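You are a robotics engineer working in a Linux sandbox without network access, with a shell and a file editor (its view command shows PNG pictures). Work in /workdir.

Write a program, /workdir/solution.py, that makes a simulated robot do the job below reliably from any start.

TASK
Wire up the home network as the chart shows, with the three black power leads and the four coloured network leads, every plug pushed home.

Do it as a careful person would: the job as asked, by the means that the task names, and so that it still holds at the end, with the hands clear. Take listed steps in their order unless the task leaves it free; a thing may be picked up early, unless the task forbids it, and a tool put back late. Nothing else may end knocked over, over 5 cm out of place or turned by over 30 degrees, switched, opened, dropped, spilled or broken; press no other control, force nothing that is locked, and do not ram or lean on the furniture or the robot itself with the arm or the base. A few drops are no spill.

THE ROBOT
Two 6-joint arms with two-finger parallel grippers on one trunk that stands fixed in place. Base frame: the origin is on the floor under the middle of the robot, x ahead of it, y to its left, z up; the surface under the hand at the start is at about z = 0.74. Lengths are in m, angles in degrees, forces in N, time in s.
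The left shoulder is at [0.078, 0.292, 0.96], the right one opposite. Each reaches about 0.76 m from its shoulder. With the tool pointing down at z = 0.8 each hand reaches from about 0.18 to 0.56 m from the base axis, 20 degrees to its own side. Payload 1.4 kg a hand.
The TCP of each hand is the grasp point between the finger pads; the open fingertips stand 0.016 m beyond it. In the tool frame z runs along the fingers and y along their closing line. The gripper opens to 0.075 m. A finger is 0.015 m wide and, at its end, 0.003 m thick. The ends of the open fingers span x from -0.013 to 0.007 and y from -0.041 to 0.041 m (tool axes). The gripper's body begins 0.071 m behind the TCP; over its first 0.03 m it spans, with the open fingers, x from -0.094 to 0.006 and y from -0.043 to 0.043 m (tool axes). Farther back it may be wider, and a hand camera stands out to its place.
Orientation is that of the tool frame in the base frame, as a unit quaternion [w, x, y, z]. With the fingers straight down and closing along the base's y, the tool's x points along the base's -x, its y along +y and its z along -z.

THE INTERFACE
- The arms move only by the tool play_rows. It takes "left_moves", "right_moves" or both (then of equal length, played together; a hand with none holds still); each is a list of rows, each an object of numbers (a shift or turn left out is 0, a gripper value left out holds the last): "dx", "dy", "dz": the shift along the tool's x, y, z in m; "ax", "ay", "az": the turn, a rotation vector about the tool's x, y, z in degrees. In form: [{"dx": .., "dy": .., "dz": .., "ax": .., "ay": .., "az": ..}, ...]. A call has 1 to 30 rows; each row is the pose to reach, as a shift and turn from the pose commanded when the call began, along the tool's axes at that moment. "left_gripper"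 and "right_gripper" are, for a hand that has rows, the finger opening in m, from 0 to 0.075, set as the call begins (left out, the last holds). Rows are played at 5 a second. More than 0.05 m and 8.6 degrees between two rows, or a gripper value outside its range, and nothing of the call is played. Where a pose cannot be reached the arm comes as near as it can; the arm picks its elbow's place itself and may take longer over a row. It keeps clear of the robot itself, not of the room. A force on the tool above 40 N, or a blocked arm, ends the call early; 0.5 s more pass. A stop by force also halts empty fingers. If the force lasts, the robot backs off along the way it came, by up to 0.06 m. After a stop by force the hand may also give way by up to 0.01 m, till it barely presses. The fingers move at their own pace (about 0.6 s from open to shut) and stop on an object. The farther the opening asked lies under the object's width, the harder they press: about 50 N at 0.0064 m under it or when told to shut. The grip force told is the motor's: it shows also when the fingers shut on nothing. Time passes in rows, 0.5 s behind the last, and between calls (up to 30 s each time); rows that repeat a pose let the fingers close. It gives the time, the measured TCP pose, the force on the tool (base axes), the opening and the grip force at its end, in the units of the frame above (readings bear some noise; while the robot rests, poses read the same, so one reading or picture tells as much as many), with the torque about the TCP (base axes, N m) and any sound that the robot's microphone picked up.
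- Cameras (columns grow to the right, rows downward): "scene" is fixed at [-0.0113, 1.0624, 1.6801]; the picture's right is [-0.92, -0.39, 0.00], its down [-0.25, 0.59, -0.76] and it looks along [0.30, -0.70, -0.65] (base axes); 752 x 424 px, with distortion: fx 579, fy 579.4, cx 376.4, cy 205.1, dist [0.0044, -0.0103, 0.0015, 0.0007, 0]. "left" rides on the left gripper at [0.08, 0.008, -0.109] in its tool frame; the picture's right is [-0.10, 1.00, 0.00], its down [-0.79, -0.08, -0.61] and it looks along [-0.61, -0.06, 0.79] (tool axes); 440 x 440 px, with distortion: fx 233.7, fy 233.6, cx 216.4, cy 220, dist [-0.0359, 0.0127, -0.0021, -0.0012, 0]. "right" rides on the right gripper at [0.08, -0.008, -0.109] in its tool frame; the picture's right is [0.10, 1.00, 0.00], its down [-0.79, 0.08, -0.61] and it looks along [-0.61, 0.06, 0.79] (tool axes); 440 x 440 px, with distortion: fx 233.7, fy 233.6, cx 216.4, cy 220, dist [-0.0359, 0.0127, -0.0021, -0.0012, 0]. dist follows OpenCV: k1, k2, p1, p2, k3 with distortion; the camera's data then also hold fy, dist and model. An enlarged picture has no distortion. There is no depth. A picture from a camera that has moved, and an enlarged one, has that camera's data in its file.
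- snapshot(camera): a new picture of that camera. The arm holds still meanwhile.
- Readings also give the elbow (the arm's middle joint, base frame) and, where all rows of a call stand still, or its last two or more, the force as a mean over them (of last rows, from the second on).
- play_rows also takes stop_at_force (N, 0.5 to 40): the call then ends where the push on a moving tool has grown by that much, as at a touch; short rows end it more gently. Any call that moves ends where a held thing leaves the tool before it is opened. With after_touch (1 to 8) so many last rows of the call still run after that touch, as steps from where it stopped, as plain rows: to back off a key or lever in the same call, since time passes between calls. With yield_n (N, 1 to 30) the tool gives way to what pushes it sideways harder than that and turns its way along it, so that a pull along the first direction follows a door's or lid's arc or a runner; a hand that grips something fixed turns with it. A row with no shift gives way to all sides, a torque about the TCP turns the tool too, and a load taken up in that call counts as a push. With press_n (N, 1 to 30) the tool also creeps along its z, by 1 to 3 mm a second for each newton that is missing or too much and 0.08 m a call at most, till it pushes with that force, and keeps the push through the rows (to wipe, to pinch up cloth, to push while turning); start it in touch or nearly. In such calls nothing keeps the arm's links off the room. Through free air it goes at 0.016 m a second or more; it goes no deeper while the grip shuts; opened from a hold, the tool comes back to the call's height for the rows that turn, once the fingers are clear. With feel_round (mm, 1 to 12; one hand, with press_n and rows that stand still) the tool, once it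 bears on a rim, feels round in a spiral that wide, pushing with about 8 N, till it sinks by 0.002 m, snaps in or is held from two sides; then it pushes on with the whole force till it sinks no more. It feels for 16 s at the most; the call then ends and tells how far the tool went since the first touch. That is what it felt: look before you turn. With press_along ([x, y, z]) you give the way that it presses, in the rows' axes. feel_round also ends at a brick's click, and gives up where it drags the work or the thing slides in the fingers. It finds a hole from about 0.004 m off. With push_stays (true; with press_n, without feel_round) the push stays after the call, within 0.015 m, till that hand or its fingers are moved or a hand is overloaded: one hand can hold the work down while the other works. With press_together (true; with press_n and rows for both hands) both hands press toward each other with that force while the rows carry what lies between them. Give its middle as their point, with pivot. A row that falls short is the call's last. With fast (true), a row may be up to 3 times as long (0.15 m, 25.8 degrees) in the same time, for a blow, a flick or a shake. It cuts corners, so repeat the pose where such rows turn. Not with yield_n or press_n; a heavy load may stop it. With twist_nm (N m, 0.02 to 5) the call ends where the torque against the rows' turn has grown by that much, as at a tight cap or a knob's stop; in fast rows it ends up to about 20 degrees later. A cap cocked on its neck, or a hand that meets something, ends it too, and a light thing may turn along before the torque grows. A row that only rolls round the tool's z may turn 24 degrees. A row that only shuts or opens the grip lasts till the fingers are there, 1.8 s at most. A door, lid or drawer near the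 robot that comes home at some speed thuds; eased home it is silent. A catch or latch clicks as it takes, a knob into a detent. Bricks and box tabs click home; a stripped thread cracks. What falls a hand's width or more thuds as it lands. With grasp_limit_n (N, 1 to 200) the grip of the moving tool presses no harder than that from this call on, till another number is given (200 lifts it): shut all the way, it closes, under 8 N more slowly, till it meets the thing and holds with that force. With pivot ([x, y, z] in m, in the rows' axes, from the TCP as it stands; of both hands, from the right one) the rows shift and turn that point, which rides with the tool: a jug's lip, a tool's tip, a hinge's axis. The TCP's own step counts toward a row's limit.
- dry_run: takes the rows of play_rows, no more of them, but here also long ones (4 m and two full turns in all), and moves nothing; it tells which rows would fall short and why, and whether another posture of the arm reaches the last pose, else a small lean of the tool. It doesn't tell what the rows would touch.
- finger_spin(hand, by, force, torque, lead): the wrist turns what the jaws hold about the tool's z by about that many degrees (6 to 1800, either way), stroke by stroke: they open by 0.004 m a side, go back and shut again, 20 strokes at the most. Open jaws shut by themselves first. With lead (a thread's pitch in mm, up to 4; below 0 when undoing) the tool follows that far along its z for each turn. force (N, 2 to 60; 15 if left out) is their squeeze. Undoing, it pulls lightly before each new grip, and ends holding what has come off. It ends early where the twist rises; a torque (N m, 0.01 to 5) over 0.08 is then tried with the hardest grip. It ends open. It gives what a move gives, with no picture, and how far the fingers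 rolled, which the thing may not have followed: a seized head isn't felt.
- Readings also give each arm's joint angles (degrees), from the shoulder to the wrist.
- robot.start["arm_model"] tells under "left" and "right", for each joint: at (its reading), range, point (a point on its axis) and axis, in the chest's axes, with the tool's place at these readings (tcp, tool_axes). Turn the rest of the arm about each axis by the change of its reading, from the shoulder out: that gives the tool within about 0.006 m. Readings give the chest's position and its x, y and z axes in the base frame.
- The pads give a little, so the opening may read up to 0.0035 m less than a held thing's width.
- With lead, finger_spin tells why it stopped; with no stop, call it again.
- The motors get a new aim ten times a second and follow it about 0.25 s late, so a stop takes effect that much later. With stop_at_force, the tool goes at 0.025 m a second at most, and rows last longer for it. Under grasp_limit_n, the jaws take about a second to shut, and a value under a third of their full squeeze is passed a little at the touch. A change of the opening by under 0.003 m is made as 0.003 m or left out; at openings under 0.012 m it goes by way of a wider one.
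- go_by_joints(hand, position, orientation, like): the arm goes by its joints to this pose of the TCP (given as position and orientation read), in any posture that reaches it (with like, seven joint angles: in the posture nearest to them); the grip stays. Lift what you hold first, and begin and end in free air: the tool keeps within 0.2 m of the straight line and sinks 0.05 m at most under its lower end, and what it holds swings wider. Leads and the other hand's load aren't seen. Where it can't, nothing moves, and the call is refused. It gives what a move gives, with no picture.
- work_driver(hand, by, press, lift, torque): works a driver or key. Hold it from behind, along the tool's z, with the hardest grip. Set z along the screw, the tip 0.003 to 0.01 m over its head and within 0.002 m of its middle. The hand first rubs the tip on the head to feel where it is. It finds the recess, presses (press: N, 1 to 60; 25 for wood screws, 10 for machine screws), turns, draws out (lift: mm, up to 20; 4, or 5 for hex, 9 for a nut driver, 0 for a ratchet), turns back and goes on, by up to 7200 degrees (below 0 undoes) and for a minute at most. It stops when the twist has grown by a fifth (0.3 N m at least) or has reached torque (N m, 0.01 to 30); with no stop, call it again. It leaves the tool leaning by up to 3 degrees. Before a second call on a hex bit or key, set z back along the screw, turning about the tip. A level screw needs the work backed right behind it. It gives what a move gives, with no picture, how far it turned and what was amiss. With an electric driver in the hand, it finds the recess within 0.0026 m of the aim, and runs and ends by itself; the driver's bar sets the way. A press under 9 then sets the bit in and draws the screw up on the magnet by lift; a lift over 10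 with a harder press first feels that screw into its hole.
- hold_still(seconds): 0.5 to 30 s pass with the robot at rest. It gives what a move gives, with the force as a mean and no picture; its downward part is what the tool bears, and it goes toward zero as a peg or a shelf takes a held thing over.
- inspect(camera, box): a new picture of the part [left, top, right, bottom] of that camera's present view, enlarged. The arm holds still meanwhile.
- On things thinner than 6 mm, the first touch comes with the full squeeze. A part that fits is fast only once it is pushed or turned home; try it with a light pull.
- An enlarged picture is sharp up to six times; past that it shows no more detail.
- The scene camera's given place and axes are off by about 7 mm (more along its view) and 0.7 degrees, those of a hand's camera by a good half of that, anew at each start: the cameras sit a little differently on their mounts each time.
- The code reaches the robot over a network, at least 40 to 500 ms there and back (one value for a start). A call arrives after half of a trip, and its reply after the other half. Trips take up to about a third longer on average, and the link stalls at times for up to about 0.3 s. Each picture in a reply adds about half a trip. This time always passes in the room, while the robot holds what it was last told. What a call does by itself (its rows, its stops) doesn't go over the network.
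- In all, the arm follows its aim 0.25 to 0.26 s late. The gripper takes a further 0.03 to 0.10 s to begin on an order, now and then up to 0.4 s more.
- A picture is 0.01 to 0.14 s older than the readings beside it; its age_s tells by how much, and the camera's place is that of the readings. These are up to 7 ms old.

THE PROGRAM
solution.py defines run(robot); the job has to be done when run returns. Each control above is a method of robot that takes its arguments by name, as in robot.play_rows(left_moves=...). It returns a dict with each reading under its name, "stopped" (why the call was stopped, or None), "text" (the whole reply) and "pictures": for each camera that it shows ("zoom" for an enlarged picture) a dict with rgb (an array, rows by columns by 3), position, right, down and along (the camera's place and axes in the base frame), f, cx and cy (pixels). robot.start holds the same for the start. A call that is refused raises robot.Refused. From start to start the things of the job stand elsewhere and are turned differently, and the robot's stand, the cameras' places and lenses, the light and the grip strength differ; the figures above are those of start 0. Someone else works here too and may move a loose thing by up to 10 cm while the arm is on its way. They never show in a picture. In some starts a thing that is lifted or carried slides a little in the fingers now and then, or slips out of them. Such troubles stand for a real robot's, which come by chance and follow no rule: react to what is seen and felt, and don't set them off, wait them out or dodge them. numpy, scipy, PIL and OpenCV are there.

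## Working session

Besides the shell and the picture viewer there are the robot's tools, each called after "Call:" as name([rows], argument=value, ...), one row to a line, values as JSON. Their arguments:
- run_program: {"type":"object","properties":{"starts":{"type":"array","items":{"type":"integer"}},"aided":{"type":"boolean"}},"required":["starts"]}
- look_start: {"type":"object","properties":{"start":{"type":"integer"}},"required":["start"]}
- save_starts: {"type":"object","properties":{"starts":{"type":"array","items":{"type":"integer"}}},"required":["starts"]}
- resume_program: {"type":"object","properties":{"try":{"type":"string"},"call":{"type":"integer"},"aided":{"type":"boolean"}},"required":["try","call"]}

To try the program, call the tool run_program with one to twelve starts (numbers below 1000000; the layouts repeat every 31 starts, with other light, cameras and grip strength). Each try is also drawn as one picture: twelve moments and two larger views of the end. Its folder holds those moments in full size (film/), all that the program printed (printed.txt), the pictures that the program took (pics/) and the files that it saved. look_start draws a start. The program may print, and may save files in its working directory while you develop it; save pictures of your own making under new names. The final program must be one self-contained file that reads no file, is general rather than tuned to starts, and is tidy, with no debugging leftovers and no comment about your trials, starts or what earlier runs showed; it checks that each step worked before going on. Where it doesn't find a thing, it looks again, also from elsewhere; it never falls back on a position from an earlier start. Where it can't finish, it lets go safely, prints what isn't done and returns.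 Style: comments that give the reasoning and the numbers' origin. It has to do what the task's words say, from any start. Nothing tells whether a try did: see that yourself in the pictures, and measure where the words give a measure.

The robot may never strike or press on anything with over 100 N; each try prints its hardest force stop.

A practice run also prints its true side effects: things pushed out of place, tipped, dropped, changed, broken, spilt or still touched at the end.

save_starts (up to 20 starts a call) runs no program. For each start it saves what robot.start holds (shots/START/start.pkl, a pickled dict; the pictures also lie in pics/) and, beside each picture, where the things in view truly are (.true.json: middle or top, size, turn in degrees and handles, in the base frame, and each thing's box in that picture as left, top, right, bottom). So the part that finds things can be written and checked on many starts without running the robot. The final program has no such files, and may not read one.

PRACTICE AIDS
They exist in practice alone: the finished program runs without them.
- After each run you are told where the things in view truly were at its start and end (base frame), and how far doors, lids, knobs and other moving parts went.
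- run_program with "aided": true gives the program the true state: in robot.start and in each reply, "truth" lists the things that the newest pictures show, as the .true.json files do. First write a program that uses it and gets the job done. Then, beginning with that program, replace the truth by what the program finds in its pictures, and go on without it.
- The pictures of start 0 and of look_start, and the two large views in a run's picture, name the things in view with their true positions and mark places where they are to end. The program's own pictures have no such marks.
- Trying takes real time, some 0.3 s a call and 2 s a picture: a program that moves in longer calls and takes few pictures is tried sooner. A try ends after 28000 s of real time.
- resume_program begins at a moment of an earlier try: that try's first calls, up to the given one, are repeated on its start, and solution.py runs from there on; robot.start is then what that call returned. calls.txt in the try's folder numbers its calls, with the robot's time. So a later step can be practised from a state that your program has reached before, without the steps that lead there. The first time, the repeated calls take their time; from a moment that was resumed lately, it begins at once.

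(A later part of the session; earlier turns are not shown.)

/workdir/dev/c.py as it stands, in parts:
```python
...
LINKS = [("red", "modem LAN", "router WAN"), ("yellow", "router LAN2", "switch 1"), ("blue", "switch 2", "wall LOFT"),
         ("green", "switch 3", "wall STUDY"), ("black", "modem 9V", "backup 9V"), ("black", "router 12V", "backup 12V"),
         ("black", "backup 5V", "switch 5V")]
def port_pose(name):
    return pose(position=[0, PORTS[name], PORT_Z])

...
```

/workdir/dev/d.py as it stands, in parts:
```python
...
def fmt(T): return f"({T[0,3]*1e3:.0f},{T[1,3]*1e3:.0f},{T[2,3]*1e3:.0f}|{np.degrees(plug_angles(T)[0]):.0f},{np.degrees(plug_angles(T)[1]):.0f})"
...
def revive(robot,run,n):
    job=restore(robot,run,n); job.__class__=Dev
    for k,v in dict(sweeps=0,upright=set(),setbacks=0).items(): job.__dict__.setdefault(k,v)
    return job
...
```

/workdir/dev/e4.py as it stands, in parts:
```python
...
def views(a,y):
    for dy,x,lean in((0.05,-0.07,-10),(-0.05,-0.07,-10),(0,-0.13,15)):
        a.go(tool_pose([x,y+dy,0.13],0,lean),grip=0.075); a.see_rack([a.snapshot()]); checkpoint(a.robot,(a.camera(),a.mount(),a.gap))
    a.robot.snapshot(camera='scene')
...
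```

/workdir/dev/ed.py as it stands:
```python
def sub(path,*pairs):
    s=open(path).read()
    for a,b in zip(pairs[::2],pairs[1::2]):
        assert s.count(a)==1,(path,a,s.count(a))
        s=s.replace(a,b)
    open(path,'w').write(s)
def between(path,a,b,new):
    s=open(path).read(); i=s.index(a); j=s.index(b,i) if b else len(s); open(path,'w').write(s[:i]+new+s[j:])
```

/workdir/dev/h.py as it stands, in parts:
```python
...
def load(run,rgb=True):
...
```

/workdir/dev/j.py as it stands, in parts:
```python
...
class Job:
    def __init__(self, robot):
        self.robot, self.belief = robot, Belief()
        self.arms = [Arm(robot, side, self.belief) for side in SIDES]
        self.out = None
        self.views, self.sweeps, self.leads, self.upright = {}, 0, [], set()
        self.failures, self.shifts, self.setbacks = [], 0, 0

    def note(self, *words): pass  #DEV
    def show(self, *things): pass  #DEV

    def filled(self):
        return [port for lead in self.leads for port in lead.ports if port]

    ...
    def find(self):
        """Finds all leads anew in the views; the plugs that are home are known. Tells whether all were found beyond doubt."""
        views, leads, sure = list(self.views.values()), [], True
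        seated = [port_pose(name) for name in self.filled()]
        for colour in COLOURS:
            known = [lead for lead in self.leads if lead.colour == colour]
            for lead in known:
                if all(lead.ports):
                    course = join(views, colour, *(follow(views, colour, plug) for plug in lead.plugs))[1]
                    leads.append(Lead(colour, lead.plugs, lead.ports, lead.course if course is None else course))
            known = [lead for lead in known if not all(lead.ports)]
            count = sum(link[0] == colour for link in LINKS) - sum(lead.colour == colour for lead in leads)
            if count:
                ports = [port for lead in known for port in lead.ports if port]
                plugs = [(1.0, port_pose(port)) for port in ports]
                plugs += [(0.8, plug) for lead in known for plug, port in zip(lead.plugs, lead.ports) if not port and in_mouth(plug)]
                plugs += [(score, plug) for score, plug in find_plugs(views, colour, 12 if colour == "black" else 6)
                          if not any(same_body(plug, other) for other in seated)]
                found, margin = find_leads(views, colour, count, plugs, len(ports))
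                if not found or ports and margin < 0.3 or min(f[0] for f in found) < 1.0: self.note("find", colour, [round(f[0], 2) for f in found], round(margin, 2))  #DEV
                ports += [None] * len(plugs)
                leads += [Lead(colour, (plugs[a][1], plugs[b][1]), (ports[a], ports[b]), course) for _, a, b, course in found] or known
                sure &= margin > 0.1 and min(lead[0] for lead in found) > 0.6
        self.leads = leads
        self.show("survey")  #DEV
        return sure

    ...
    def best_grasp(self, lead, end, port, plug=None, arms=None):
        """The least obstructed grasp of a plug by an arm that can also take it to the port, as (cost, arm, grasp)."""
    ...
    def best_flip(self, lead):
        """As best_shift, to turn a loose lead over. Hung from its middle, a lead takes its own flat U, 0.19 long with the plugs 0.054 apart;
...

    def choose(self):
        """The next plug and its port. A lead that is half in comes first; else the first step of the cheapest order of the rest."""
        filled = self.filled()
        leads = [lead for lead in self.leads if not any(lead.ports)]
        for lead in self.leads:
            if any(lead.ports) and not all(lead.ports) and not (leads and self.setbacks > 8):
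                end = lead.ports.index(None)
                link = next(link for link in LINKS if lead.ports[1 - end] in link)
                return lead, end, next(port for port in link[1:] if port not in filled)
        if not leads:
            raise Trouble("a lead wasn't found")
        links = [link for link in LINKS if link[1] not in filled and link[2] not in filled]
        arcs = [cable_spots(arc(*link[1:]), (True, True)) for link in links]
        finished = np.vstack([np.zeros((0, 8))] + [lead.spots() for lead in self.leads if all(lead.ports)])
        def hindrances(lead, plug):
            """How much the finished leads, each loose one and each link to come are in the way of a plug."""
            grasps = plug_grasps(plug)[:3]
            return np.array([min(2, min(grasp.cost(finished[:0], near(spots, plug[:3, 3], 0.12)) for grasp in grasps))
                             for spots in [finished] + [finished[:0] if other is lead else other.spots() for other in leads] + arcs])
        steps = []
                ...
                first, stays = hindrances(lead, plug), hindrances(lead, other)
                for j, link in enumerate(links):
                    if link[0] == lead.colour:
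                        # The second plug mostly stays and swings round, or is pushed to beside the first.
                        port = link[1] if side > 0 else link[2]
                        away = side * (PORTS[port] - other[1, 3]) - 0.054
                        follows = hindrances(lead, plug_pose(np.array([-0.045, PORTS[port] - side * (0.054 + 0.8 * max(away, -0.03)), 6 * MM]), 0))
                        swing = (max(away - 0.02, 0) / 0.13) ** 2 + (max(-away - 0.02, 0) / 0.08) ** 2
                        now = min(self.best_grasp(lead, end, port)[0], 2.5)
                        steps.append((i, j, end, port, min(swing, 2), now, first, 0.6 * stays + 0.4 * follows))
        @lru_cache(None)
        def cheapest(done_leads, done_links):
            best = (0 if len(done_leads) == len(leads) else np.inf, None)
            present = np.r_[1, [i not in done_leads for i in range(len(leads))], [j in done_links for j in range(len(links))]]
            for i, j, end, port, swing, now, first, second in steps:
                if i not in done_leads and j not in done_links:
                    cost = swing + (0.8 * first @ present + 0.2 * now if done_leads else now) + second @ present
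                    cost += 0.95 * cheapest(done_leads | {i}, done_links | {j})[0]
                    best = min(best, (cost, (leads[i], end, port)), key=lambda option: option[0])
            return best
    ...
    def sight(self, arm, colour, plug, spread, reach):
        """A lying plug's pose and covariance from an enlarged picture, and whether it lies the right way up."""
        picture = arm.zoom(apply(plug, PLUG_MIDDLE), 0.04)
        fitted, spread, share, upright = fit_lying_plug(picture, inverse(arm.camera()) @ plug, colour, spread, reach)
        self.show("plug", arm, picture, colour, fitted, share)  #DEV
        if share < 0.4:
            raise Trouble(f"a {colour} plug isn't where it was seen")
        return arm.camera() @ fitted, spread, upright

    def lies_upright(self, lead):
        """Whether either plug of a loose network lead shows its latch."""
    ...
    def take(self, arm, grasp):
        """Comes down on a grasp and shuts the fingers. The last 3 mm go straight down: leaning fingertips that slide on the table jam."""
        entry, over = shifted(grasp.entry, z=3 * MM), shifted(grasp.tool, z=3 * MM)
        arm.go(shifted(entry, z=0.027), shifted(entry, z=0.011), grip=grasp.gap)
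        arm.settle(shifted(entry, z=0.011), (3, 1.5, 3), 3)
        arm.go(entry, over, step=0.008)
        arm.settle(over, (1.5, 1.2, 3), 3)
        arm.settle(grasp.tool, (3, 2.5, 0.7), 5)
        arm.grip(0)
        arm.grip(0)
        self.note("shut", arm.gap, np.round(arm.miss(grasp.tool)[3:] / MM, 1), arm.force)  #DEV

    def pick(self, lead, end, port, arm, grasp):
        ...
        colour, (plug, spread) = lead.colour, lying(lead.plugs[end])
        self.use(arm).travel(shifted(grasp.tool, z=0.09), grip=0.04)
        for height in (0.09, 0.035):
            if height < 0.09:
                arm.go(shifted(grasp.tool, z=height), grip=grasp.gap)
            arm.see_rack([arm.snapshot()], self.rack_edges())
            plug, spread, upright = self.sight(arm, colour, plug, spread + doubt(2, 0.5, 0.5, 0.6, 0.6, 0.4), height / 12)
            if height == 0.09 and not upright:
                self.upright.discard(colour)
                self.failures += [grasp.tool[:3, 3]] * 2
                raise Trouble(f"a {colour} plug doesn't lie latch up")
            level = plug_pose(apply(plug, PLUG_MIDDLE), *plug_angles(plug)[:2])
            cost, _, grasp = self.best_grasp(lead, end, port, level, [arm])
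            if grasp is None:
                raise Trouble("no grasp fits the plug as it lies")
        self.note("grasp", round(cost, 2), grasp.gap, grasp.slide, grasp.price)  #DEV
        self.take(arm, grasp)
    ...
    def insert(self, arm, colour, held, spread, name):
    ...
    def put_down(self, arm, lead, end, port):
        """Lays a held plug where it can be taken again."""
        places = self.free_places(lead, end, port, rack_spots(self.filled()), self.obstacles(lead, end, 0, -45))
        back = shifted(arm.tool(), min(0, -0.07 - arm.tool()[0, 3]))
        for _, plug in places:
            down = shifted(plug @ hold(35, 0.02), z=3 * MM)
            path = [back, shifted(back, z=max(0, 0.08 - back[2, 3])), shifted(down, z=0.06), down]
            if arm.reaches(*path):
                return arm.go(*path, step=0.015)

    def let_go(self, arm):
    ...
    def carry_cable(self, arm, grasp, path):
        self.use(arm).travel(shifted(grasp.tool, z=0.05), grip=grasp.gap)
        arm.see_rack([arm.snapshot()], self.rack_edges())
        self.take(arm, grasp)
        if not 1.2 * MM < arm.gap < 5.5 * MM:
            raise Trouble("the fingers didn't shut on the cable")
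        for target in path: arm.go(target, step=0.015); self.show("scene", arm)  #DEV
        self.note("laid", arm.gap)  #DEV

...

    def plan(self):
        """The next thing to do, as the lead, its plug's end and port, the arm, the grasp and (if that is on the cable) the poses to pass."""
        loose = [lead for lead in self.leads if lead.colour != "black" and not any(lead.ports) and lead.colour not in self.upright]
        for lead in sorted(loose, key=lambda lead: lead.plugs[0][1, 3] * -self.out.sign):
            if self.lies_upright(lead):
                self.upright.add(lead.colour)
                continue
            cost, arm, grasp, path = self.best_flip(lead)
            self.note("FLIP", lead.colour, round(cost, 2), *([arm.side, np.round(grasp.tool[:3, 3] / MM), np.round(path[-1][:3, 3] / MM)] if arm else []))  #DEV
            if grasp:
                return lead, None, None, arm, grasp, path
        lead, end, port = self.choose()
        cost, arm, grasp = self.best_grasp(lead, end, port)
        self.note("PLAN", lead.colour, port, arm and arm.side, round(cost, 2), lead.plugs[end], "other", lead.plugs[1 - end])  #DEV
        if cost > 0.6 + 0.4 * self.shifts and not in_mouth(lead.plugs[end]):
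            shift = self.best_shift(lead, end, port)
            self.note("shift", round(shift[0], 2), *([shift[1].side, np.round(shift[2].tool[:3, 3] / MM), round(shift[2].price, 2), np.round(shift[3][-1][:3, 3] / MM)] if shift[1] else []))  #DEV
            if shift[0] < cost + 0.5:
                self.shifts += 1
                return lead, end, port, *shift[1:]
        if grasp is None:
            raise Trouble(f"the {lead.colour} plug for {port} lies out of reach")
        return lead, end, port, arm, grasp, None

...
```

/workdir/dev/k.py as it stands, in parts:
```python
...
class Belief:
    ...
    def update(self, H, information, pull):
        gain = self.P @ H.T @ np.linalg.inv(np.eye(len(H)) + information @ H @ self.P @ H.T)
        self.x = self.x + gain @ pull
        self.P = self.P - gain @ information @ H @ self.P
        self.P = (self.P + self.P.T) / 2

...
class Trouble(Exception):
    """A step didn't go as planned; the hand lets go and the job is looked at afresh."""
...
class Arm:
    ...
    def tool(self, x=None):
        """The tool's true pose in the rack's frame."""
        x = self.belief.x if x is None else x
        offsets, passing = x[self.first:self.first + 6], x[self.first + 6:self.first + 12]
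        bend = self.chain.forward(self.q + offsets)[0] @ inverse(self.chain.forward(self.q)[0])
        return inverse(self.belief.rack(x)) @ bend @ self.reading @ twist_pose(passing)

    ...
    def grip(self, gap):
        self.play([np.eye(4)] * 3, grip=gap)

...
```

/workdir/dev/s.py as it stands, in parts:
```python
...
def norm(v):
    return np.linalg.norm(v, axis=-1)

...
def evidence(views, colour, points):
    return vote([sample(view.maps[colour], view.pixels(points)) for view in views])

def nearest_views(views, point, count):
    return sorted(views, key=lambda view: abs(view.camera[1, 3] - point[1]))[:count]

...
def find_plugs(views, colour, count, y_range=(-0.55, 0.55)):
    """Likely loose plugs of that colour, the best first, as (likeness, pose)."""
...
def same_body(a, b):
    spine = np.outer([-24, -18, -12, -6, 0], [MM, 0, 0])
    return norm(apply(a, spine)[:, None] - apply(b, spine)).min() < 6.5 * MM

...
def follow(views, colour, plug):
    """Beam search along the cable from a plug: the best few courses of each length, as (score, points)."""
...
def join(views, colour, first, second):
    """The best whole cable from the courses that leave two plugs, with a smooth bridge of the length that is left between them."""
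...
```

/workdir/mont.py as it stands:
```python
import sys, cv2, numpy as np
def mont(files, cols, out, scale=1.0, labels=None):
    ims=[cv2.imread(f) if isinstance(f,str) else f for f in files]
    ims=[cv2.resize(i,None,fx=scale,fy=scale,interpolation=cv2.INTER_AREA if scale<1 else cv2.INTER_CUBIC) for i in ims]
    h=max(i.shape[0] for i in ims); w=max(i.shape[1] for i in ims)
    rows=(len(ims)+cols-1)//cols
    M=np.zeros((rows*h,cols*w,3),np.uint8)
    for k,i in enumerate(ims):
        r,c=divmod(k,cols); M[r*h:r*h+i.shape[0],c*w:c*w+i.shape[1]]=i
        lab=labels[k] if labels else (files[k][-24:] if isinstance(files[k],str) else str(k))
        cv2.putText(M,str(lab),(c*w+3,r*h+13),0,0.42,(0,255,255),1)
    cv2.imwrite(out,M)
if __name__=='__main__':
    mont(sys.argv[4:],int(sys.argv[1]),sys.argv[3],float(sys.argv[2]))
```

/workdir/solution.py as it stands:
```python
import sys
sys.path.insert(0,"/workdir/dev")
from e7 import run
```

```bash
cd /workdir; cat > dev/e8.py <<'E'
import d,os,json
def run(robot):
    cfg=json.load(open('/workdir/dev/resume.json')); s=os.getcwd().split('start')[-1]
    run,n,steps,d.SCENE=cfg[s]
    d.run(robot,resume=(run,n),steps=steps)
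E
echo '{"9":["020_start9",72,3,true],"18":["020_start18",72,2,true],"6":["018_start6",72,2,true]}' > dev/resume.json
printf 'import sys\nsys.path.insert(0,"/workdir/dev")\nfrom e8 import run\n' > solution.py
```

```text
(no output)
```

Call:
resume_program(try="020_start9", call=72)

```text
start 9: the program ran to its end; ended at 275 s after 130 calls; force stops 0; side effects: none; picture: runs/022_start9/film.png
truly, at the start (base frame, m): network lead middle [0.361, 0.282, 0.743]; network plug middle [0.452, 0.336, 0.746], turned -72.0 degrees; network plug middle [0.468, 0.289, 0.746], turned -73.0 degrees; power lead middle [0.404, 0.19, 0.743]; power plug middle [0.509, 0.207, 0.746], turned -91.0 degrees; power plug middle [0.505, 0.153, 0.746], turned -98.0 degrees; power lead middle [0.41, 0.05, 0.743]; power plug middle [0.501, 0.107, 0.746], turned -71.0 degrees; power plug middle [0.517, 0.055, 0.746], turned -74.0 degrees; network lead middle [0.354, -0.031, 0.744]; network plug middle [0.458, -0.033, 0.746], turned 96.0 degrees; network plug middle [0.441, -0.075, 0.748], turned 55.0 degrees; power lead middle [0.403, -0.176, 0.743]; power plug middle [0.5, -0.132, 0.746], turned -80.0 degrees; power plug middle [0.509, -0.186, 0.746], turned -80.0 degrees; network lead middle [0.298, -0.215, 0.747]
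truly, at the end (base frame, m): network lead middle [0.361, 0.282, 0.743]; network plug middle [0.452, 0.336, 0.746], turned -72.0 degrees; network plug middle [0.468, 0.289, 0.746], turned -73.0 degrees; power lead middle [0.404, 0.19, 0.743]; power plug middle [0.509, 0.207, 0.746], turned -91.0 degrees; power plug middle [0.505, 0.153, 0.746], turned -98.0 degrees; power lead middle [0.41, 0.051, 0.743]; power plug middle [0.501, 0.107, 0.746], turned -71.0 degrees; power plug middle [0.516, 0.055, 0.746], turned -75.0 degrees; network lead middle [0.366, -0.045, 0.744]; network plug middle [0.48, -0.034, 0.746], turned -100.0 degrees; network plug middle [0.453, -0.109, 0.746], turned -106.0 degrees; power lead middle [0.403, -0.177, 0.743]; power plug middle [0.5, -0.132, 0.746], turned -79.0 degrees; power plug middle [0.509, -0.186, 0.746], turned -81.0 degrees; network lead middle [0.367, -0.271, 0.75]
END 0 TROUBLE 1 FLIP 2 laid 2
```

```bash
cd /workdir/runs/022_start9; cut -c1-160 notes.txt; rm -f ../../tmp/a.png; python ../../mont.py 7 0.55 ../../tmp/a.png scene_*.jpg; python ../../mont.py 1 0.8 ../../tmp/b.png top_*.jpg
```

```text
#75   plug [-78.5 312.5   6. ][16.7 -0.8 -0.2] hand [ 16.    7.4 -74. ][19.  23.4 -8.1] 0.96 latch 0.77
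#79   plug [-105.9  -55.7    8.4][-35.2   6.2   0.4] hand [ 12.5  -8.2 -75.4][-40.4  26.2  16.2] 0.96 latch 0.01
#82   plug [-88.1  -9.4   6.7][5.7 0.6 1. ] hand [ 14.2   3.6 -74.5][ 6.3 25.5 -1.7] 1.0 latch -0.00
#82 FLIP yellow 0.1 left [-260.   10.   18.] [-245.  -14.   23.]
#93 shut 0.0032 [-0.4 -1.   1.8] [ 1.   1.  11.9]
#112 laid 0.0032
#128   plug [-65.5 -13.3   5.3][-9.9 -4.5  0.5] hand [ 18.1  -6.5 -75.3][-11.5  20.    4.8] 0.95 latch 0.66
#131   plug [-145.1 -195.6    6.7][-8.4 -0.6 13.9] hand [ 11.1   0.9 -76. ][-8.1 24.4 18. ] 0.96 latch -0.03
#134   plug [-157.  -154.4    6.3][31.4  1.4  0.4] hand [  9.6   5.4 -77.3][ 33.7  22.7 -13.2] 0.98 latch 0.02
#134 FLIP blue 0.15 right [-315. -202.   17.] [-245. -235.   23.]
#142 shut 0.0029 [-0.1  0.5  0.1] [ 0.3 -1.2  1.1]
#160 laid 0.0029
#173   plug [-173.2 -347.4    6.9][-105.2    0.1   -0.7] hand [ -2.6 -13.8 -86.6][-104.2   -6.7   23.4] 0.95 latch 0.02
#176   plug [-143.7 -261.4   13.6][-109.2   -2.2  -18.7] hand [  0.3 -14.1 -71.7][-107.   -10.1    5.4] 0.28 latch 0.32
#176 TROUBLE a green plug isn't where it was seen
#202 END 0 176 38
```

View /workdir/tmp/a.png

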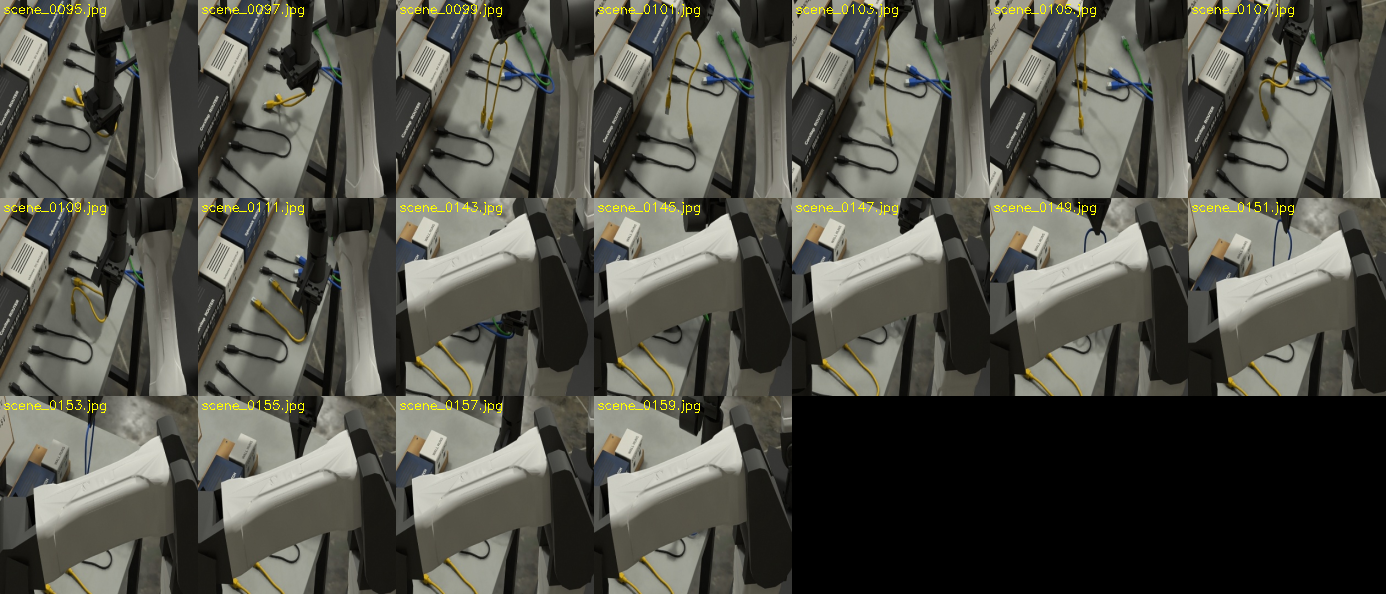

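```bash
cd /workdir/runs/022_start9; rm -f ../../tmp/a.png; ls top*; python - <<'E'
import cv2,glob,sys; sys.path.insert(0,'/workdir'); from mont import mont
f=sorted(glob.glob('top_*')); mont([cv2.imread(x)[:,440:] for x in f[-2:]],2,'/workdir/tmp/a.png',1.2)
E
```

```text
top_0072.jpg
top_0124.jpg
top_0170.jpg
top_0201.jpg
```

View /workdir/tmp/a.png

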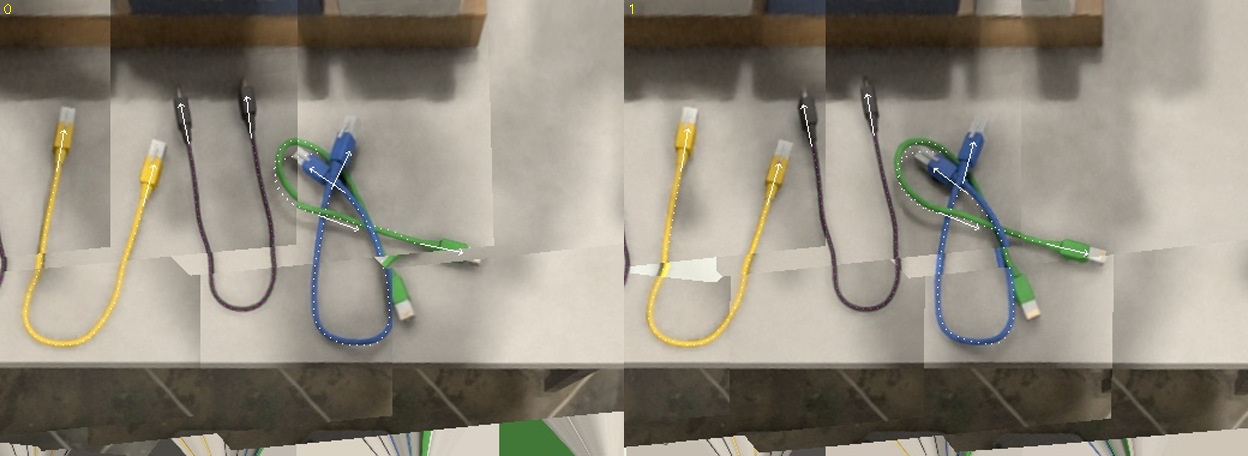

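```bash
cd /workdir/dev; ls ../runs/022_start9/ck*; cat > t24.py <<'E'
from d import *
import sys
run,n,colour=sys.argv[1],int(sys.argv[2]),sys.argv[3]
job=revive(None,run,n); views=list(job.views.values())
ports=[p for l in job.leads if l.colour==colour and not all(l.ports) for p in l.ports if p]
seated=[port_pose(p) for p in job.filled()]
plugs=[(1.0,port_pose(p)) for p in ports]+[q for q in find_plugs(views,colour,12 if colour=='black' else 6) if not any(same_body(q[1],o) for o in seated)]
for i,(s,p) in enumerate(plugs): print(i,round(s,2),fmt(p))
cs=[follow(views,colour,p) for _,p in plugs]; out=[]
for a,b in combinations(range(len(plugs)),2):
    if not same_body(plugs[a][1],plugs[b][1]):
        s,c=join(nearest_views(views,(plugs[a][1][:3,3]+plugs[b][1][:3,3])/2,7),colour,cs[a],cs[b]); out.append((round(s+(plugs[a][0]+plugs[b][0])/2,2),a,b,round(s,2)))
print([tuple(map(float,o)) for o in sorted(out)[::-1][:8]])
E
python t24.py 022_start9 170 green
```

```text
../runs/022_start9/ck_0072.pkl
../runs/022_start9/ck_0124.pkl
../runs/022_start9/ck_0170.pkl
0 0.73 (-170,-345,6|-102,-1)
1 0.54 (-214,-298,12|-157,4)
2 0.5 (-159,-321,6|52,-1)
3 0.44 (-151,-258,12|-109,-3)
4 0.42 (-102,-185,17|34,-1)
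5 0.41 (-191,-293,6|-0,-33)
[(1.22, 0.0, 3.0, 0.64), (1.13, 0.0, 4.0, 0.56), (1.08, 0.0, 1.0, 0.45), (1.02, 1.0, 3.0, 0.54), (0.97, 3.0, 4.0, 0.54), (0.92, 1.0, 4.0, 0.45), (0.74, 1.0, 2.0, 0.22), (0.5, 2.0, 3.0, 0.03)]
```

```bash
cd /workdir/dev; python - <<'E'
from ed import *
between('j.py','    def choose(self):','        links = [link for link in LINKS if link[1] not in filled','''    def choose(self, preferred):
        """The next lead, the plug to begin with and its port: the first step of the cheapest order of all that is left."""
        filled, leads = self.filled(), [lead for lead in self.leads if not any(lead.ports)]
        if not leads:
            raise Trouble("a lead wasn't found")
''')
sub('j.py','now = min(self.best_grasp(lead, end, port)[0], 2.5)\n','now = min(self.best_grasp(lead, end, port)[0], 2.5)\n',
'cost = swing + (0.8 * first @ present + 0.2 * now if done_leads else now) + second @ present',
'cost = swing + (0.8 * first @ present + 0.2 * now if done_leads else now + 9 * (leads[i] not in preferred)) + second @ present',
'''                          if not any(same_body(plug, other) for other in seated)]''','''                          if not any(same_body(plug, other) for other in seated + self.ghosts)]''',
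'self.failures, self.shifts, self.setbacks = [], 0, 0','self.failures, self.ghosts, self.shifts, self.setbacks = [], [], 0, 0',
'''        if share < 0.4:
            raise''','''        if share < 0.4:
            self.ghosts.append(plug)
            raise''',
'''        arm.grip(0)
        self.note("shut"''','''        arm.grip(0)
        self.ghosts = []
        self.note("shut"''')
between('j.py','    def plan(self):','        cost, arm, grasp = self.best_grasp(lead, end, port)\n        self.note("PLAN"','''    def covers(self, upper, lower):
        """Whether one lead lies on another: where they cross, its colour shows."""
        spots, views = upper.spots()[:, :3], list(self.views.values())
        crossings = spots[norm(spots[:, None, :2] - lower.spots()[:, :2]).min(1) < 2.5 * MM]
        return len(crossings) > 0 and (evidence(views, upper.colour, crossings) > evidence(views, lower.colour, crossings)).mean() > 0.3

    def plan(self):
        """The next thing to do, as the lead, its port, the arm, the grasp and either the plug's end or the poses to carry the cable through.
        A lead that is half in comes first, unless it keeps failing. Leads that lie upside down are turned early, while there is room."""
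        loose = sorted((lead for lead in self.leads if not any(lead.ports)), key=lambda lead: lead.plugs[0][1, 3] * -self.out.sign)
        for lead in self.leads:
            if lead.ports.count(None) == 1 and not (loose and self.setbacks > 8):
                end = lead.ports.index(None)
                link = next(link for link in LINKS if lead.ports[1 - end] in link)
                return self.plan_plug(lead, end, next(port for port in link[1:] if port not in lead.ports))
        inverted = [lead for lead in loose if lead.colour not in self.upright and not self.lies_upright(lead)]
        ready, covering = [lead for lead in loose if lead not in inverted], []
        self.upright.update(lead.colour for lead in ready)
        for lead in inverted:
            # A lead that lies on top would be thrown over, so it is plugged in first.
            on_top = [other for other in ready if self.covers(other, lead)]
            covering += on_top
            cost, arm, grasp, path = (None,) * 4 if on_top else self.best_flip(lead)
            self.note("FLIP", lead.colour, [other.colour for other in on_top], *([round(cost, 2), arm.side, np.round(grasp.tool[:3, 3] / MM), np.round(path[-1][:3, 3] / MM)] if arm else []))  #DEV
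            if grasp:
                return lead, None, None, arm, grasp, path
        return self.plan_plug(*self.choose(covering or ready))

    def plan_plug(self, lead, end, port):
''')
sub('j.py','self.views, self.sweeps, self.leads, self.upright = {}, 0, [], set()','self.views, self.sweeps, self.leads, self.upright = {}, 0, [], {"black"}',
'''                self.upright.discard(colour)''','''                self.upright.remove(colour) if colour in self.upright else None''')
sub('j.py','''                self.upright.remove(colour) if colour in self.upright else None''','''                self.upright.discard(colour)''')
sub('d.py',"upright=set(),","upright={'black'},ghosts=[],")
E
cat > t23.py <<'E'
from d import *
for run in ('020_start9','020_start18','018_start6'):
    job=revive(None,run,72); job.find()
    print(run,[(a.colour,b.colour) for a in job.leads for b in job.leads if a is not b and job.covers(a,b)])
    job.lies_upright=lambda l:l.colour!='blue'
    print(job.plan()[1:3])
E
python t23.py; printf 'import sys\nsys.path.insert(0,"/workdir/dev")\nfrom d import run\n' > ../solution.py
python - <<'E'
from ed import *
sub('j.py','''        for target in path: arm.go(target, step=0.015); self.show("scene", arm)  #DEV
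''','''        arm.go(*path, step=0.015)
''')
E
```

```text
020_start9 [('green', 'blue'), ('blue', 'green'), ('blue', 'black')]
#0 FLIP blue ['green']
#0 PLAN green switch 3 right 0.0 (-146,-309,6|-41,0) other (-188,-344,6|-40,-0)
(0, 'switch 3')
020_start18 [('yellow', 'black')]
#0 FLIP blue [] 0.03 right [-291. -248.   10.] [-245. -207.   23.]
(None, None)
018_start6 [('red', 'black'), ('yellow', 'black'), ('yellow', 'black'), ('green', 'blue'), ('blue', 'green'), ('black', 'red'), ('black', 'yellow')]
#0 FLIP blue ['green']
#0 PLAN green switch 3 right 0.0 (-98,-327,6|-49,-1) other (-134,-356,7|-44,2)
(0, 'switch 3')
```

```bash
cd /workdir/dev; python - <<'E'
from ed import *
between('j.py','    def covers(self','    def plan(self','''    def covers(self, upper, lower):
        """Whether one lead lies on another: where they cross, it is higher or its colour shows better."""
        a, b, views = upper.spots()[:, :3], lower.spots()[:, :3], list(self.views.values())
        i, j = np.nonzero(norm(a[:, None, :2] - b[:, :2]) < 2.5 * MM)
        return len(i) > 0 and (evidence(views, upper.colour, a[i]) - evidence(views, lower.colour, b[j]) + (a[i, 2] - b[j, 2]) / 0.02).mean() > 0

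''')
E
python t23.py | grep start
```

```text
020_start9 [('green', 'blue'), ('blue', 'black')]
020_start18 [('yellow', 'black')]
018_start6 [('red', 'black'), ('yellow', 'black'), ('yellow', 'black'), ('green', 'blue')]
```

Call:
run_program(starts=[6,9,18,5,25,27])

```text
start 6: the program ran to its end; ended at 1495 s after 1060 calls; force stops 0; side effects: none; picture: runs/023_start6/film.png
truly, at the start (base frame, m): network lead middle [0.405, 0.259, 0.763]; network plug middle [0.488, 0.324, 0.75], turned -142.0 degrees; network plug middle [0.506, 0.275, 0.748], turned 12.0 degrees; power lead middle [0.402, 0.289, 0.746]; power plug middle [0.491, 0.228, 0.747], turned -138.0 degrees; power plug middle [0.447, 0.194, 0.746], turned -138.0 degrees; power lead middle [0.383, 0.04, 0.743]; power plug middle [0.453, 0.119, 0.746], turned -55.0 degrees; power plug middle [0.485, 0.075, 0.746], turned -55.0 degrees; network lead middle [0.398, -0.008, 0.754]; network plug middle [0.503, 0.016, 0.746], turned -106.0 degrees; network plug middle [0.488, -0.035, 0.746], turned -106.0 degrees; power lead middle [0.306, -0.045, 0.743]; power plug middle [0.408, -0.014, 0.746], turned -85.0 degrees; power plug middle [0.411, -0.068, 0.746], turned -89.0 degrees; network lead middle [0.397, -0.266, 0.743]
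truly, at the end (base frame, m): network lead middle [0.368, 0.302, 0.745]; network plug middle [0.477, 0.347, 0.746], turned -86.0 degrees; network plug middle [0.463, 0.243, 0.746], turned -99.0 degrees; power lead middle [0.466, 0.13, 0.767]; power plug middle [0.544, 0.014, 0.784], turned 88.0 degrees; power plug middle [0.545, 0.251, 0.785], turned 93.0 degrees; power lead middle [0.468, 0.092, 0.767]; power plug middle [0.545, 0.191, 0.785], turned -90.0 degrees; power plug middle [0.545, -0.024, 0.785], turned -90.0 degrees; network lead middle [0.317, -0.024, 0.745]; network plug middle [0.411, 0.009, 0.748], turned -105.0 degrees; network plug middle [0.406, -0.009, 0.747], turned -82.0 degrees; power lead middle [0.444, -0.089, 0.766]; power plug middle [0.544, -0.062, 0.785], turned -90.0 degrees; power plug middle [0.545, -0.119, 0.785], turned -89.0 degrees; network lead middle [0.397, -0.266, 0.743]
END 6 TROUBLE 16 FLIP 4 laid 4

start 9: the program ran to its end; ended at 1857 s after 1452 calls; force stops 0; side effects: none; picture: runs/023_start9/film.png
truly, at the start (base frame, m): network lead middle [0.361, 0.282, 0.743]; network plug middle [0.452, 0.336, 0.746], turned -72.0 degrees; network plug middle [0.468, 0.289, 0.746], turned -73.0 degrees; power lead middle [0.404, 0.19, 0.743]; power plug middle [0.509, 0.207, 0.746], turned -91.0 degrees; power plug middle [0.505, 0.153, 0.746], turned -98.0 degrees; power lead middle [0.41, 0.05, 0.743]; power plug middle [0.501, 0.107, 0.746], turned -71.0 degrees; power plug middle [0.517, 0.055, 0.746], turned -74.0 degrees; network lead middle [0.354, -0.031, 0.744]; network plug middle [0.458, -0.033, 0.746], turned 96.0 degrees; network plug middle [0.441, -0.075, 0.748], turned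 55.0 degrees; power lead middle [0.403, -0.176, 0.743]; power plug middle [0.5, -0.132, 0.746], turned -80.0 degrees; power plug middle [0.509, -0.186, 0.746], turned -80.0 degrees; network lead middle [0.298, -0.215, 0.747]
truly, at the end (base frame, m): network lead middle [0.361, 0.282, 0.743]; network plug middle [0.452, 0.336, 0.746], turned -72.0 degrees; network plug middle [0.468, 0.289, 0.746], turned -73.0 degrees; power lead middle [0.466, 0.093, 0.77]; power plug middle [0.545, 0.191, 0.785], turned -90.0 degrees; power plug middle [0.545, -0.024, 0.785], turned -90.0 degrees; power lead middle [0.467, 0.128, 0.768]; power plug middle [0.545, 0.251, 0.785], turned -89.0 degrees; power plug middle [0.545, 0.014, 0.785], turned -91.0 degrees; network lead middle [0.367, -0.046, 0.747]; network plug middle [0.437, 0.075, 0.746], turned -41.0 degrees; network plug middle [0.47, -0.079, 0.748], turned -69.0 degrees; power lead middle [0.441, -0.103, 0.773]; power plug middle [0.541, -0.063, 0.785], turned -87.0 degrees; power plug middle [0.545, -0.119, 0.785], turned -90.0 degrees; network lead middle [0.29, -0.273, 0.762]
END 6 TROUBLE 20 FLIP 13 laid 8 failed 9

start 18: the program ran to its end; ended at 942 s after 723 calls; force stops 0; side effects: none; picture: runs/023_start18/film.png
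truly, at the start (base frame, m): network lead middle [0.321, 0.236, 0.743]; network plug middle [0.422, 0.273, 0.746], turned -85.0 degrees; network plug middle [0.428, 0.219, 0.746], turned -85.0 degrees; power lead middle [0.319, 0.142, 0.743]; power plug middle [0.425, 0.158, 0.746], turned -96.0 degrees; power plug middle [0.419, 0.105, 0.746], turned -96.0 degrees; power lead middle [0.354, 0.016, 0.743]; power plug middle [0.458, 0.044, 0.746], turned -90.0 degrees; power plug middle [0.458, -0.011, 0.746], turned -90.0 degrees; network lead middle [0.295, 0.001, 0.745]; network plug middle [0.399, 0.033, 0.746], turned -87.0 degrees; network plug middle [0.4, -0.021, 0.746], turned -87.0 degrees; power lead middle [0.266, -0.127, 0.743]; power plug middle [0.353, -0.066, 0.746], turned -70.0 degrees; power plug middle [0.372, -0.117, 0.746], turned -70.0 degrees; network lead middle [0.273, -0.302, 0.743]
truly, at the end (base frame, m): network lead middle [0.321, 0.236, 0.743]; network plug middle [0.422, 0.273, 0.746], turned -85.0 degrees; network plug middle [0.428, 0.219, 0.746], turned -85.0 degrees; power lead middle [0.319, 0.142, 0.743]; power plug middle [0.425, 0.158, 0.746], turned -96.0 degrees; power plug middle [0.419, 0.105, 0.746], turned -96.0 degrees; power lead middle [0.354, 0.016, 0.743]; power plug middle [0.458, 0.044, 0.746], turned -90.0 degrees; power plug middle [0.458, -0.011, 0.746], turned -90.0 degrees; network lead middle [0.295, 0.001, 0.745]; network plug middle [0.399, 0.033, 0.746], turned -87.0 degrees; network plug middle [0.4, -0.021, 0.746], turned -87.0 degrees; power lead middle [0.266, -0.127, 0.743]; power plug middle [0.353, -0.066, 0.746], turned -70.0 degrees; power plug middle [0.372, -0.117, 0.746], turned -70.0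 degrees; network lead middle [0.273, -0.302, 0.743]
END 0 TROUBLE 13 FLIP 12

start 5: the program ran to its end; ended at 1552 s after 980 calls; force stops 0; side effects: none; picture: runs/023_start5/film.png
truly, at the start (base frame, m): network lead middle [0.324, 0.278, 0.743]; network plug middle [0.426, 0.309, 0.746], turned -86.0 degrees; network plug middle [0.43, 0.256, 0.746], turned -87.0 degrees; power lead middle [0.336, 0.2, 0.743]; power plug middle [0.443, 0.203, 0.746], turned -104.0 degrees; power plug middle [0.43, 0.15, 0.746], turned -104.0 degrees; power lead middle [0.32, 0.099, 0.743]; power plug middle [0.426, 0.099, 0.746], turned -105.0 degrees; power plug middle [0.413, 0.046, 0.746], turned -105.0 degrees; network lead middle [0.285, -0.019, 0.743]; network plug middle [0.389, 0.01, 0.746], turned -89.0 degrees; network plug middle [0.389, -0.044, 0.746], turned -89.0 degrees; power lead middle [0.318, -0.117, 0.743]; power plug middle [0.423, -0.096, 0.746], turned -93.0 degrees; power plug middle [0.42, -0.15, 0.746], turned -93.0 degrees; network lead middle [0.318, -0.245, 0.743]
truly, at the end (base frame, m): network lead middle [0.308, 0.258, 0.743]; network plug middle [0.4, 0.289, 0.746], turned -90.0 degrees; network plug middle [0.421, 0.258, 0.746], turned -80.0 degrees; power lead middle [0.413, 0.1, 0.771]; power plug middle [0.495, 0.191, 0.785], turned -90.0 degrees; power plug middle [0.494, -0.023, 0.785], turned -96.0 degrees; power lead middle [0.416, 0.128, 0.773]; power plug middle [0.495, 0.252, 0.785], turned -90.0 degrees; power plug middle [0.495, 0.014, 0.785], turned -91.0 degrees; network lead middle [0.285, -0.019, 0.743]; network plug middle [0.389, 0.01, 0.746], turned -89.0 degrees; network plug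 middle [0.389, -0.044, 0.746], turned -89.0 degrees; power lead middle [0.394, -0.09, 0.764]; power plug middle [0.495, -0.062, 0.785], turned -90.0 degrees; power plug middle [0.495, -0.119, 0.785], turned -90.0 degrees; network lead middle [0.304, -0.274, 0.743]
END 6 TROUBLE 16 laid 6

start 25: the program ran to its end; ended at 1688 s after 910 calls; force stops 0; side effects: none; picture: runs/023_start25/film.png
truly, at the start (base frame, m): network lead middle [0.298, 0.336, 0.743]; network plug middle [0.406, 0.345, 0.746], turned -100.0 degrees; network plug middle [0.396, 0.292, 0.746], turned -100.0 degrees; power lead middle [0.259, 0.167, 0.743]; power plug middle [0.352, 0.22, 0.746], turned -75.0 degrees; power plug middle [0.366, 0.168, 0.746], turned -75.0 degrees; power lead middle [0.308, -0.001, 0.743]; power plug middle [0.4, 0.052, 0.746], turned -73.0 degrees; power plug middle [0.415, 0.0, 0.746], turned -73.0 degrees; network lead middle [0.273, -0.074, 0.745]; network plug middle [0.35, 0.005, 0.746], turned -59.0 degrees; network plug middle [0.381, -0.056, 0.746], turned -64.0 degrees; power lead middle [0.252, -0.102, 0.744]; power plug middle [0.358, -0.119, 0.746], turned -113.0 degrees; power plug middle [0.336, -0.167, 0.746], turned -113.0 degrees; network lead middle [0.303, -0.19, 0.743]
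truly, at the end (base frame, m): network lead middle [0.298, 0.336, 0.743]; network plug middle [0.406, 0.345, 0.746], turned -100.0 degrees; network plug middle [0.396, 0.292, 0.746], turned -100.0 degrees; power lead middle [0.259, 0.167, 0.743]; power plug middle [0.352, 0.22, 0.746], turned -75.0 degrees; power plug middle [0.366, 0.168, 0.746], turned -75.0 degrees; power lead middle [0.369, 0.132, 0.765]; power plug middle [0.445, 0.252, 0.785], turned -90.0 degrees; power plug middle [0.445, 0.014, 0.785], turned -90.0 degrees; network lead middle [0.266, -0.038, 0.745]; network plug middle [0.329, 0.068, 0.746], turned -44.0 degrees; network plug middle [0.384, -0.056, 0.746], turned -81.0 degrees; power lead middle [0.345, -0.081, 0.763]; power plug middle [0.445, -0.062, 0.785], turned -90.0 degrees; power plug middle [0.445, -0.119, 0.785], turned -90.0 degrees; network lead middle [0.33, -0.181, 0.76]
END 5 TROUBLE 15 laid 6

start 27: the program ran to its end; ended at 1289 s after 979 calls; force stops 0; side effects: none; picture: runs/023_start27/film.png
truly, at the start (base frame, m): network lead middle [0.264, 0.296, 0.746]; network plug middle [0.335, 0.375, 0.746], turned -57.0 degrees; network plug middle [0.363, 0.337, 0.746], turned -53.0 degrees; power lead middle [0.268, 0.262, 0.743]; power plug middle [0.373, 0.262, 0.746], turned -104.0 degrees; power plug middle [0.366, 0.222, 0.746], turned -98.0 degrees; power lead middle [0.309, 0.105, 0.743]; power plug middle [0.408, 0.144, 0.746], turned -83.0 degrees; power plug middle [0.415, 0.09, 0.746], turned -83.0 degrees; network lead middle [0.258, -0.006, 0.743]; network plug middle [0.347, 0.054, 0.746], turned -70.0 degrees; network plug middle [0.365, 0.003, 0.746], turned -70.0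 degrees; power lead middle [0.299, -0.095, 0.743]; power plug middle [0.395, -0.048, 0.746], turned -78.0 degrees; power plug middle [0.406, -0.101, 0.746], turned -78.0 degrees; network lead middle [0.246, -0.142, 0.745]
truly, at the end (base frame, m): network lead middle [0.231, 0.334, 0.743]; network plug middle [0.336, 0.378, 0.746], turned -82.0 degrees; network plug middle [0.329, 0.269, 0.746], turned -113.0 degrees; power lead middle [0.364, 0.141, 0.768]; power plug middle [0.445, 0.241, 0.785], turned -89.0 degrees; power plug middle [0.445, 0.026, 0.785], turned -91.0 degrees; power lead middle [0.367, 0.177, 0.77]; power plug middle [0.445, 0.302, 0.785], turned -89.0 degrees; power plug middle [0.445, 0.064, 0.785], turned -91.0 degrees; network lead middle [0.258, -0.006, 0.743]; network plug middle [0.347, 0.054, 0.746], turned -70.0 degrees; network plug middle [0.365, 0.003, 0.746], turned -71.0 degrees; power lead middle [0.345, -0.044, 0.764]; power plug middle [0.445, -0.012, 0.785], turned -90.0 degrees; power plug middle [0.445, -0.069, 0.785], turned -90.0 degrees; network lead middle [0.233, -0.245, 0.744]
END 6 TROUBLE 13 laid 3 failed 6
```

```bash
cd /workdir/runs; cat 023_*/notes.txt | grep TROUBLE | cut -d' ' -f3- | sort | uniq -c; grep -B3 TROUBLE 023_start5/notes.txt | head -12 | cut -c1-170; grep -B3 TROUBLE 023_start18/notes.txt | head -8| cut -c1-170; grep -h push 023_start27/notes.txt | cut -c1-150
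```

```text
      1 a black plug isn't where it was seen
     29 a blue plug doesn't lie latch up
      4 a blue plug isn't where it was seen
     10 a green plug doesn't lie latch up
      1 a green plug isn't where it was seen
     17 a red plug doesn't lie latch up
     11 a yellow plug doesn't lie latch up
      1 a yellow plug isn't where it was seen
      1 stopped in row 3 (right hand): the arm was blocked (hand on something outside); the comman
     15 the fingers didn't shut on the cable
      1 the plug won't go into backup 5V
      1 the plug won't go into modem 9V
      1 the plug won't go into switch 5V
#157 push HOME 24 [[-3.0, 2.1, 0.8], [-0.2, 2.6, 1.3]] [7.9, 3.8, 2.8] [-13.8  -0.2  -2.6]
#172 PLAN red modem LAN left 0.0 (-71,331,6|3,0) other (-68,277,6|2,-0)
#175   plug [-69.7 331.2   5.9][ 3.6 -1.3 -0.5] hand [  0.3   2.4 -91.7][ 0.8 -1.3 -0.2] 0.98 latch 0.09
#177 TROUBLE a red plug doesn't lie latch up
#206   plug [-70.  331.    5.7][ 3.8 -0.8  0.1] hand [ 17.    3.3 -75.6][ 4.8 24.6 -1.4] 0.95 latch 0.78
#206 PLAN blue switch 2 right 0.0 (-75,-202,6|-4,-0) other (-77,-257,6|-4,0)
#210   plug [ -72.9 -200.9    6.4][-2.5 -0.9  0.1] hand [  2.1   2.6 -90.8][ 1.2 -0.6  0.4] 0.98 latch 0.15
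#212 TROUBLE a blue plug doesn't lie latch up
--
#329 push HOME 20 [[-4.6, -0.8, 0.8], [-1.9, -0.8, 1.4]] [4.4, -1.0, 2.4] [-18.   -1.7   1.3]
#340 PLAN blue wall LOFT right 0.0 (-76,-257,6|-5,-0) other (-73,-200,6|-1,-0)
#343   plug [ -75.2 -255.     6.2][-2.4 -0.9 -0. ] hand [  2.    1.2 -90.5][ 2.8 -0.4  0.1] 0.97 latch 0.18
#88   plug [-163.8 -352.8    8.7][-34.9   7.2  -0.3] hand [  5.4  -4.4 -77.6][-39.7  26.9  15.3] 0.95 latch 0.02
#88 FLIP green [] 0.09 right [-317. -294.   12.] [-245. -338.   23.]
#105 shut 0.0 [14.6 -3.  66.7] [-0.3 -0.2  0. ]
#107 TROUBLE the fingers didn't shut on the cable
--
#139   plug [-163.9 -353.3    8.3][-34.4   5.6   0.3] hand [  9.   -6.6 -74. ][-38.2  26.1  15.5] 0.94 latch 0.02
#139 FLIP green [] 0.11 right [-309. -279.   13.] [-245. -339.   23.]
#156 shut 0.0 [19.7 -7.1 78. ] [-0.8  1.3  0.6]
#109 push HOME 20 [[-2.8, -1.3, 0.7], [-0.7, -1.7, 0.7]] [5.9, -2.0, 1.8] [-15.7  -1.4  -1.2]
#157 push HOME 20 [[-3.9, -0.4, 0.9], [-1.4, -0.9, 1.4]] [5.2, -1.0, 2.7] [-15.2  -1.1  -5.7]
#196 push HOME 20 [[-3.3, 0.6, 0.3], [-0.7, 1.0, 0.9]] [6.0, 0.7, 2.2] [-14.4   0.8  -4.2]
#235 push HOME 20 [[-1.9, 2.0, 0.4], [0.2, 2.4, 1.0]] [6.6, 2.5, 2.2] [-12.4   0.1  -0.4]
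#356 push HOME 20 [[-2.4, 1.5, 1.4], [-0.1, 1.3, 1.7]] [6.3, 1.8, 2.8] [-12.9   0.2  -0.5]
#399 push failed 12 [[-10.1, 0.5, -0.3], [-8.9, 0.8, 0.2]] [-8.9, 0.8, 0.2] [-20.5  -0.3   9.6]
#411 push failed 12 [[-11.0, 1.1, -1.8], [-8.0, 0.7, -0.7]] [-8.0, 0.7, -0.7] [-21.4  -0.6  12.7]
#430 push failed 12 [[-7.4, -0.1, -0.1], [-6.0, 0.4, 0.1]] [-6.0, 0.4, 0.1] [-16.5   0.    1.4]
#449 push failed 12 [[-11.6, 0.1, -3.0], [-10.8, 0.9, -3.5]] [-10.8, 0.9, -3.5] [-21.1   0.6  12.5]
#468 push failed 12 [[-8.7, 0.4, 0.0], [-7.5, 0.1, 0.3]] [-7.5, 0.1, 0.3] [-18.8  -0.1   5.1]
#484 push failed 12 [[-10.0, 1.1, -1.8], [-8.0, 0.7, -1.0]] [-8.0, 0.7, -1.0] [-20.    1.5   9.3]
#540 push HOME 16 [[-3.0, -0.1, 0.4], [-0.3, 0.2, 1.4]] [5.3, 0.6, 1.9] [-13.4   0.1   1.4]
```

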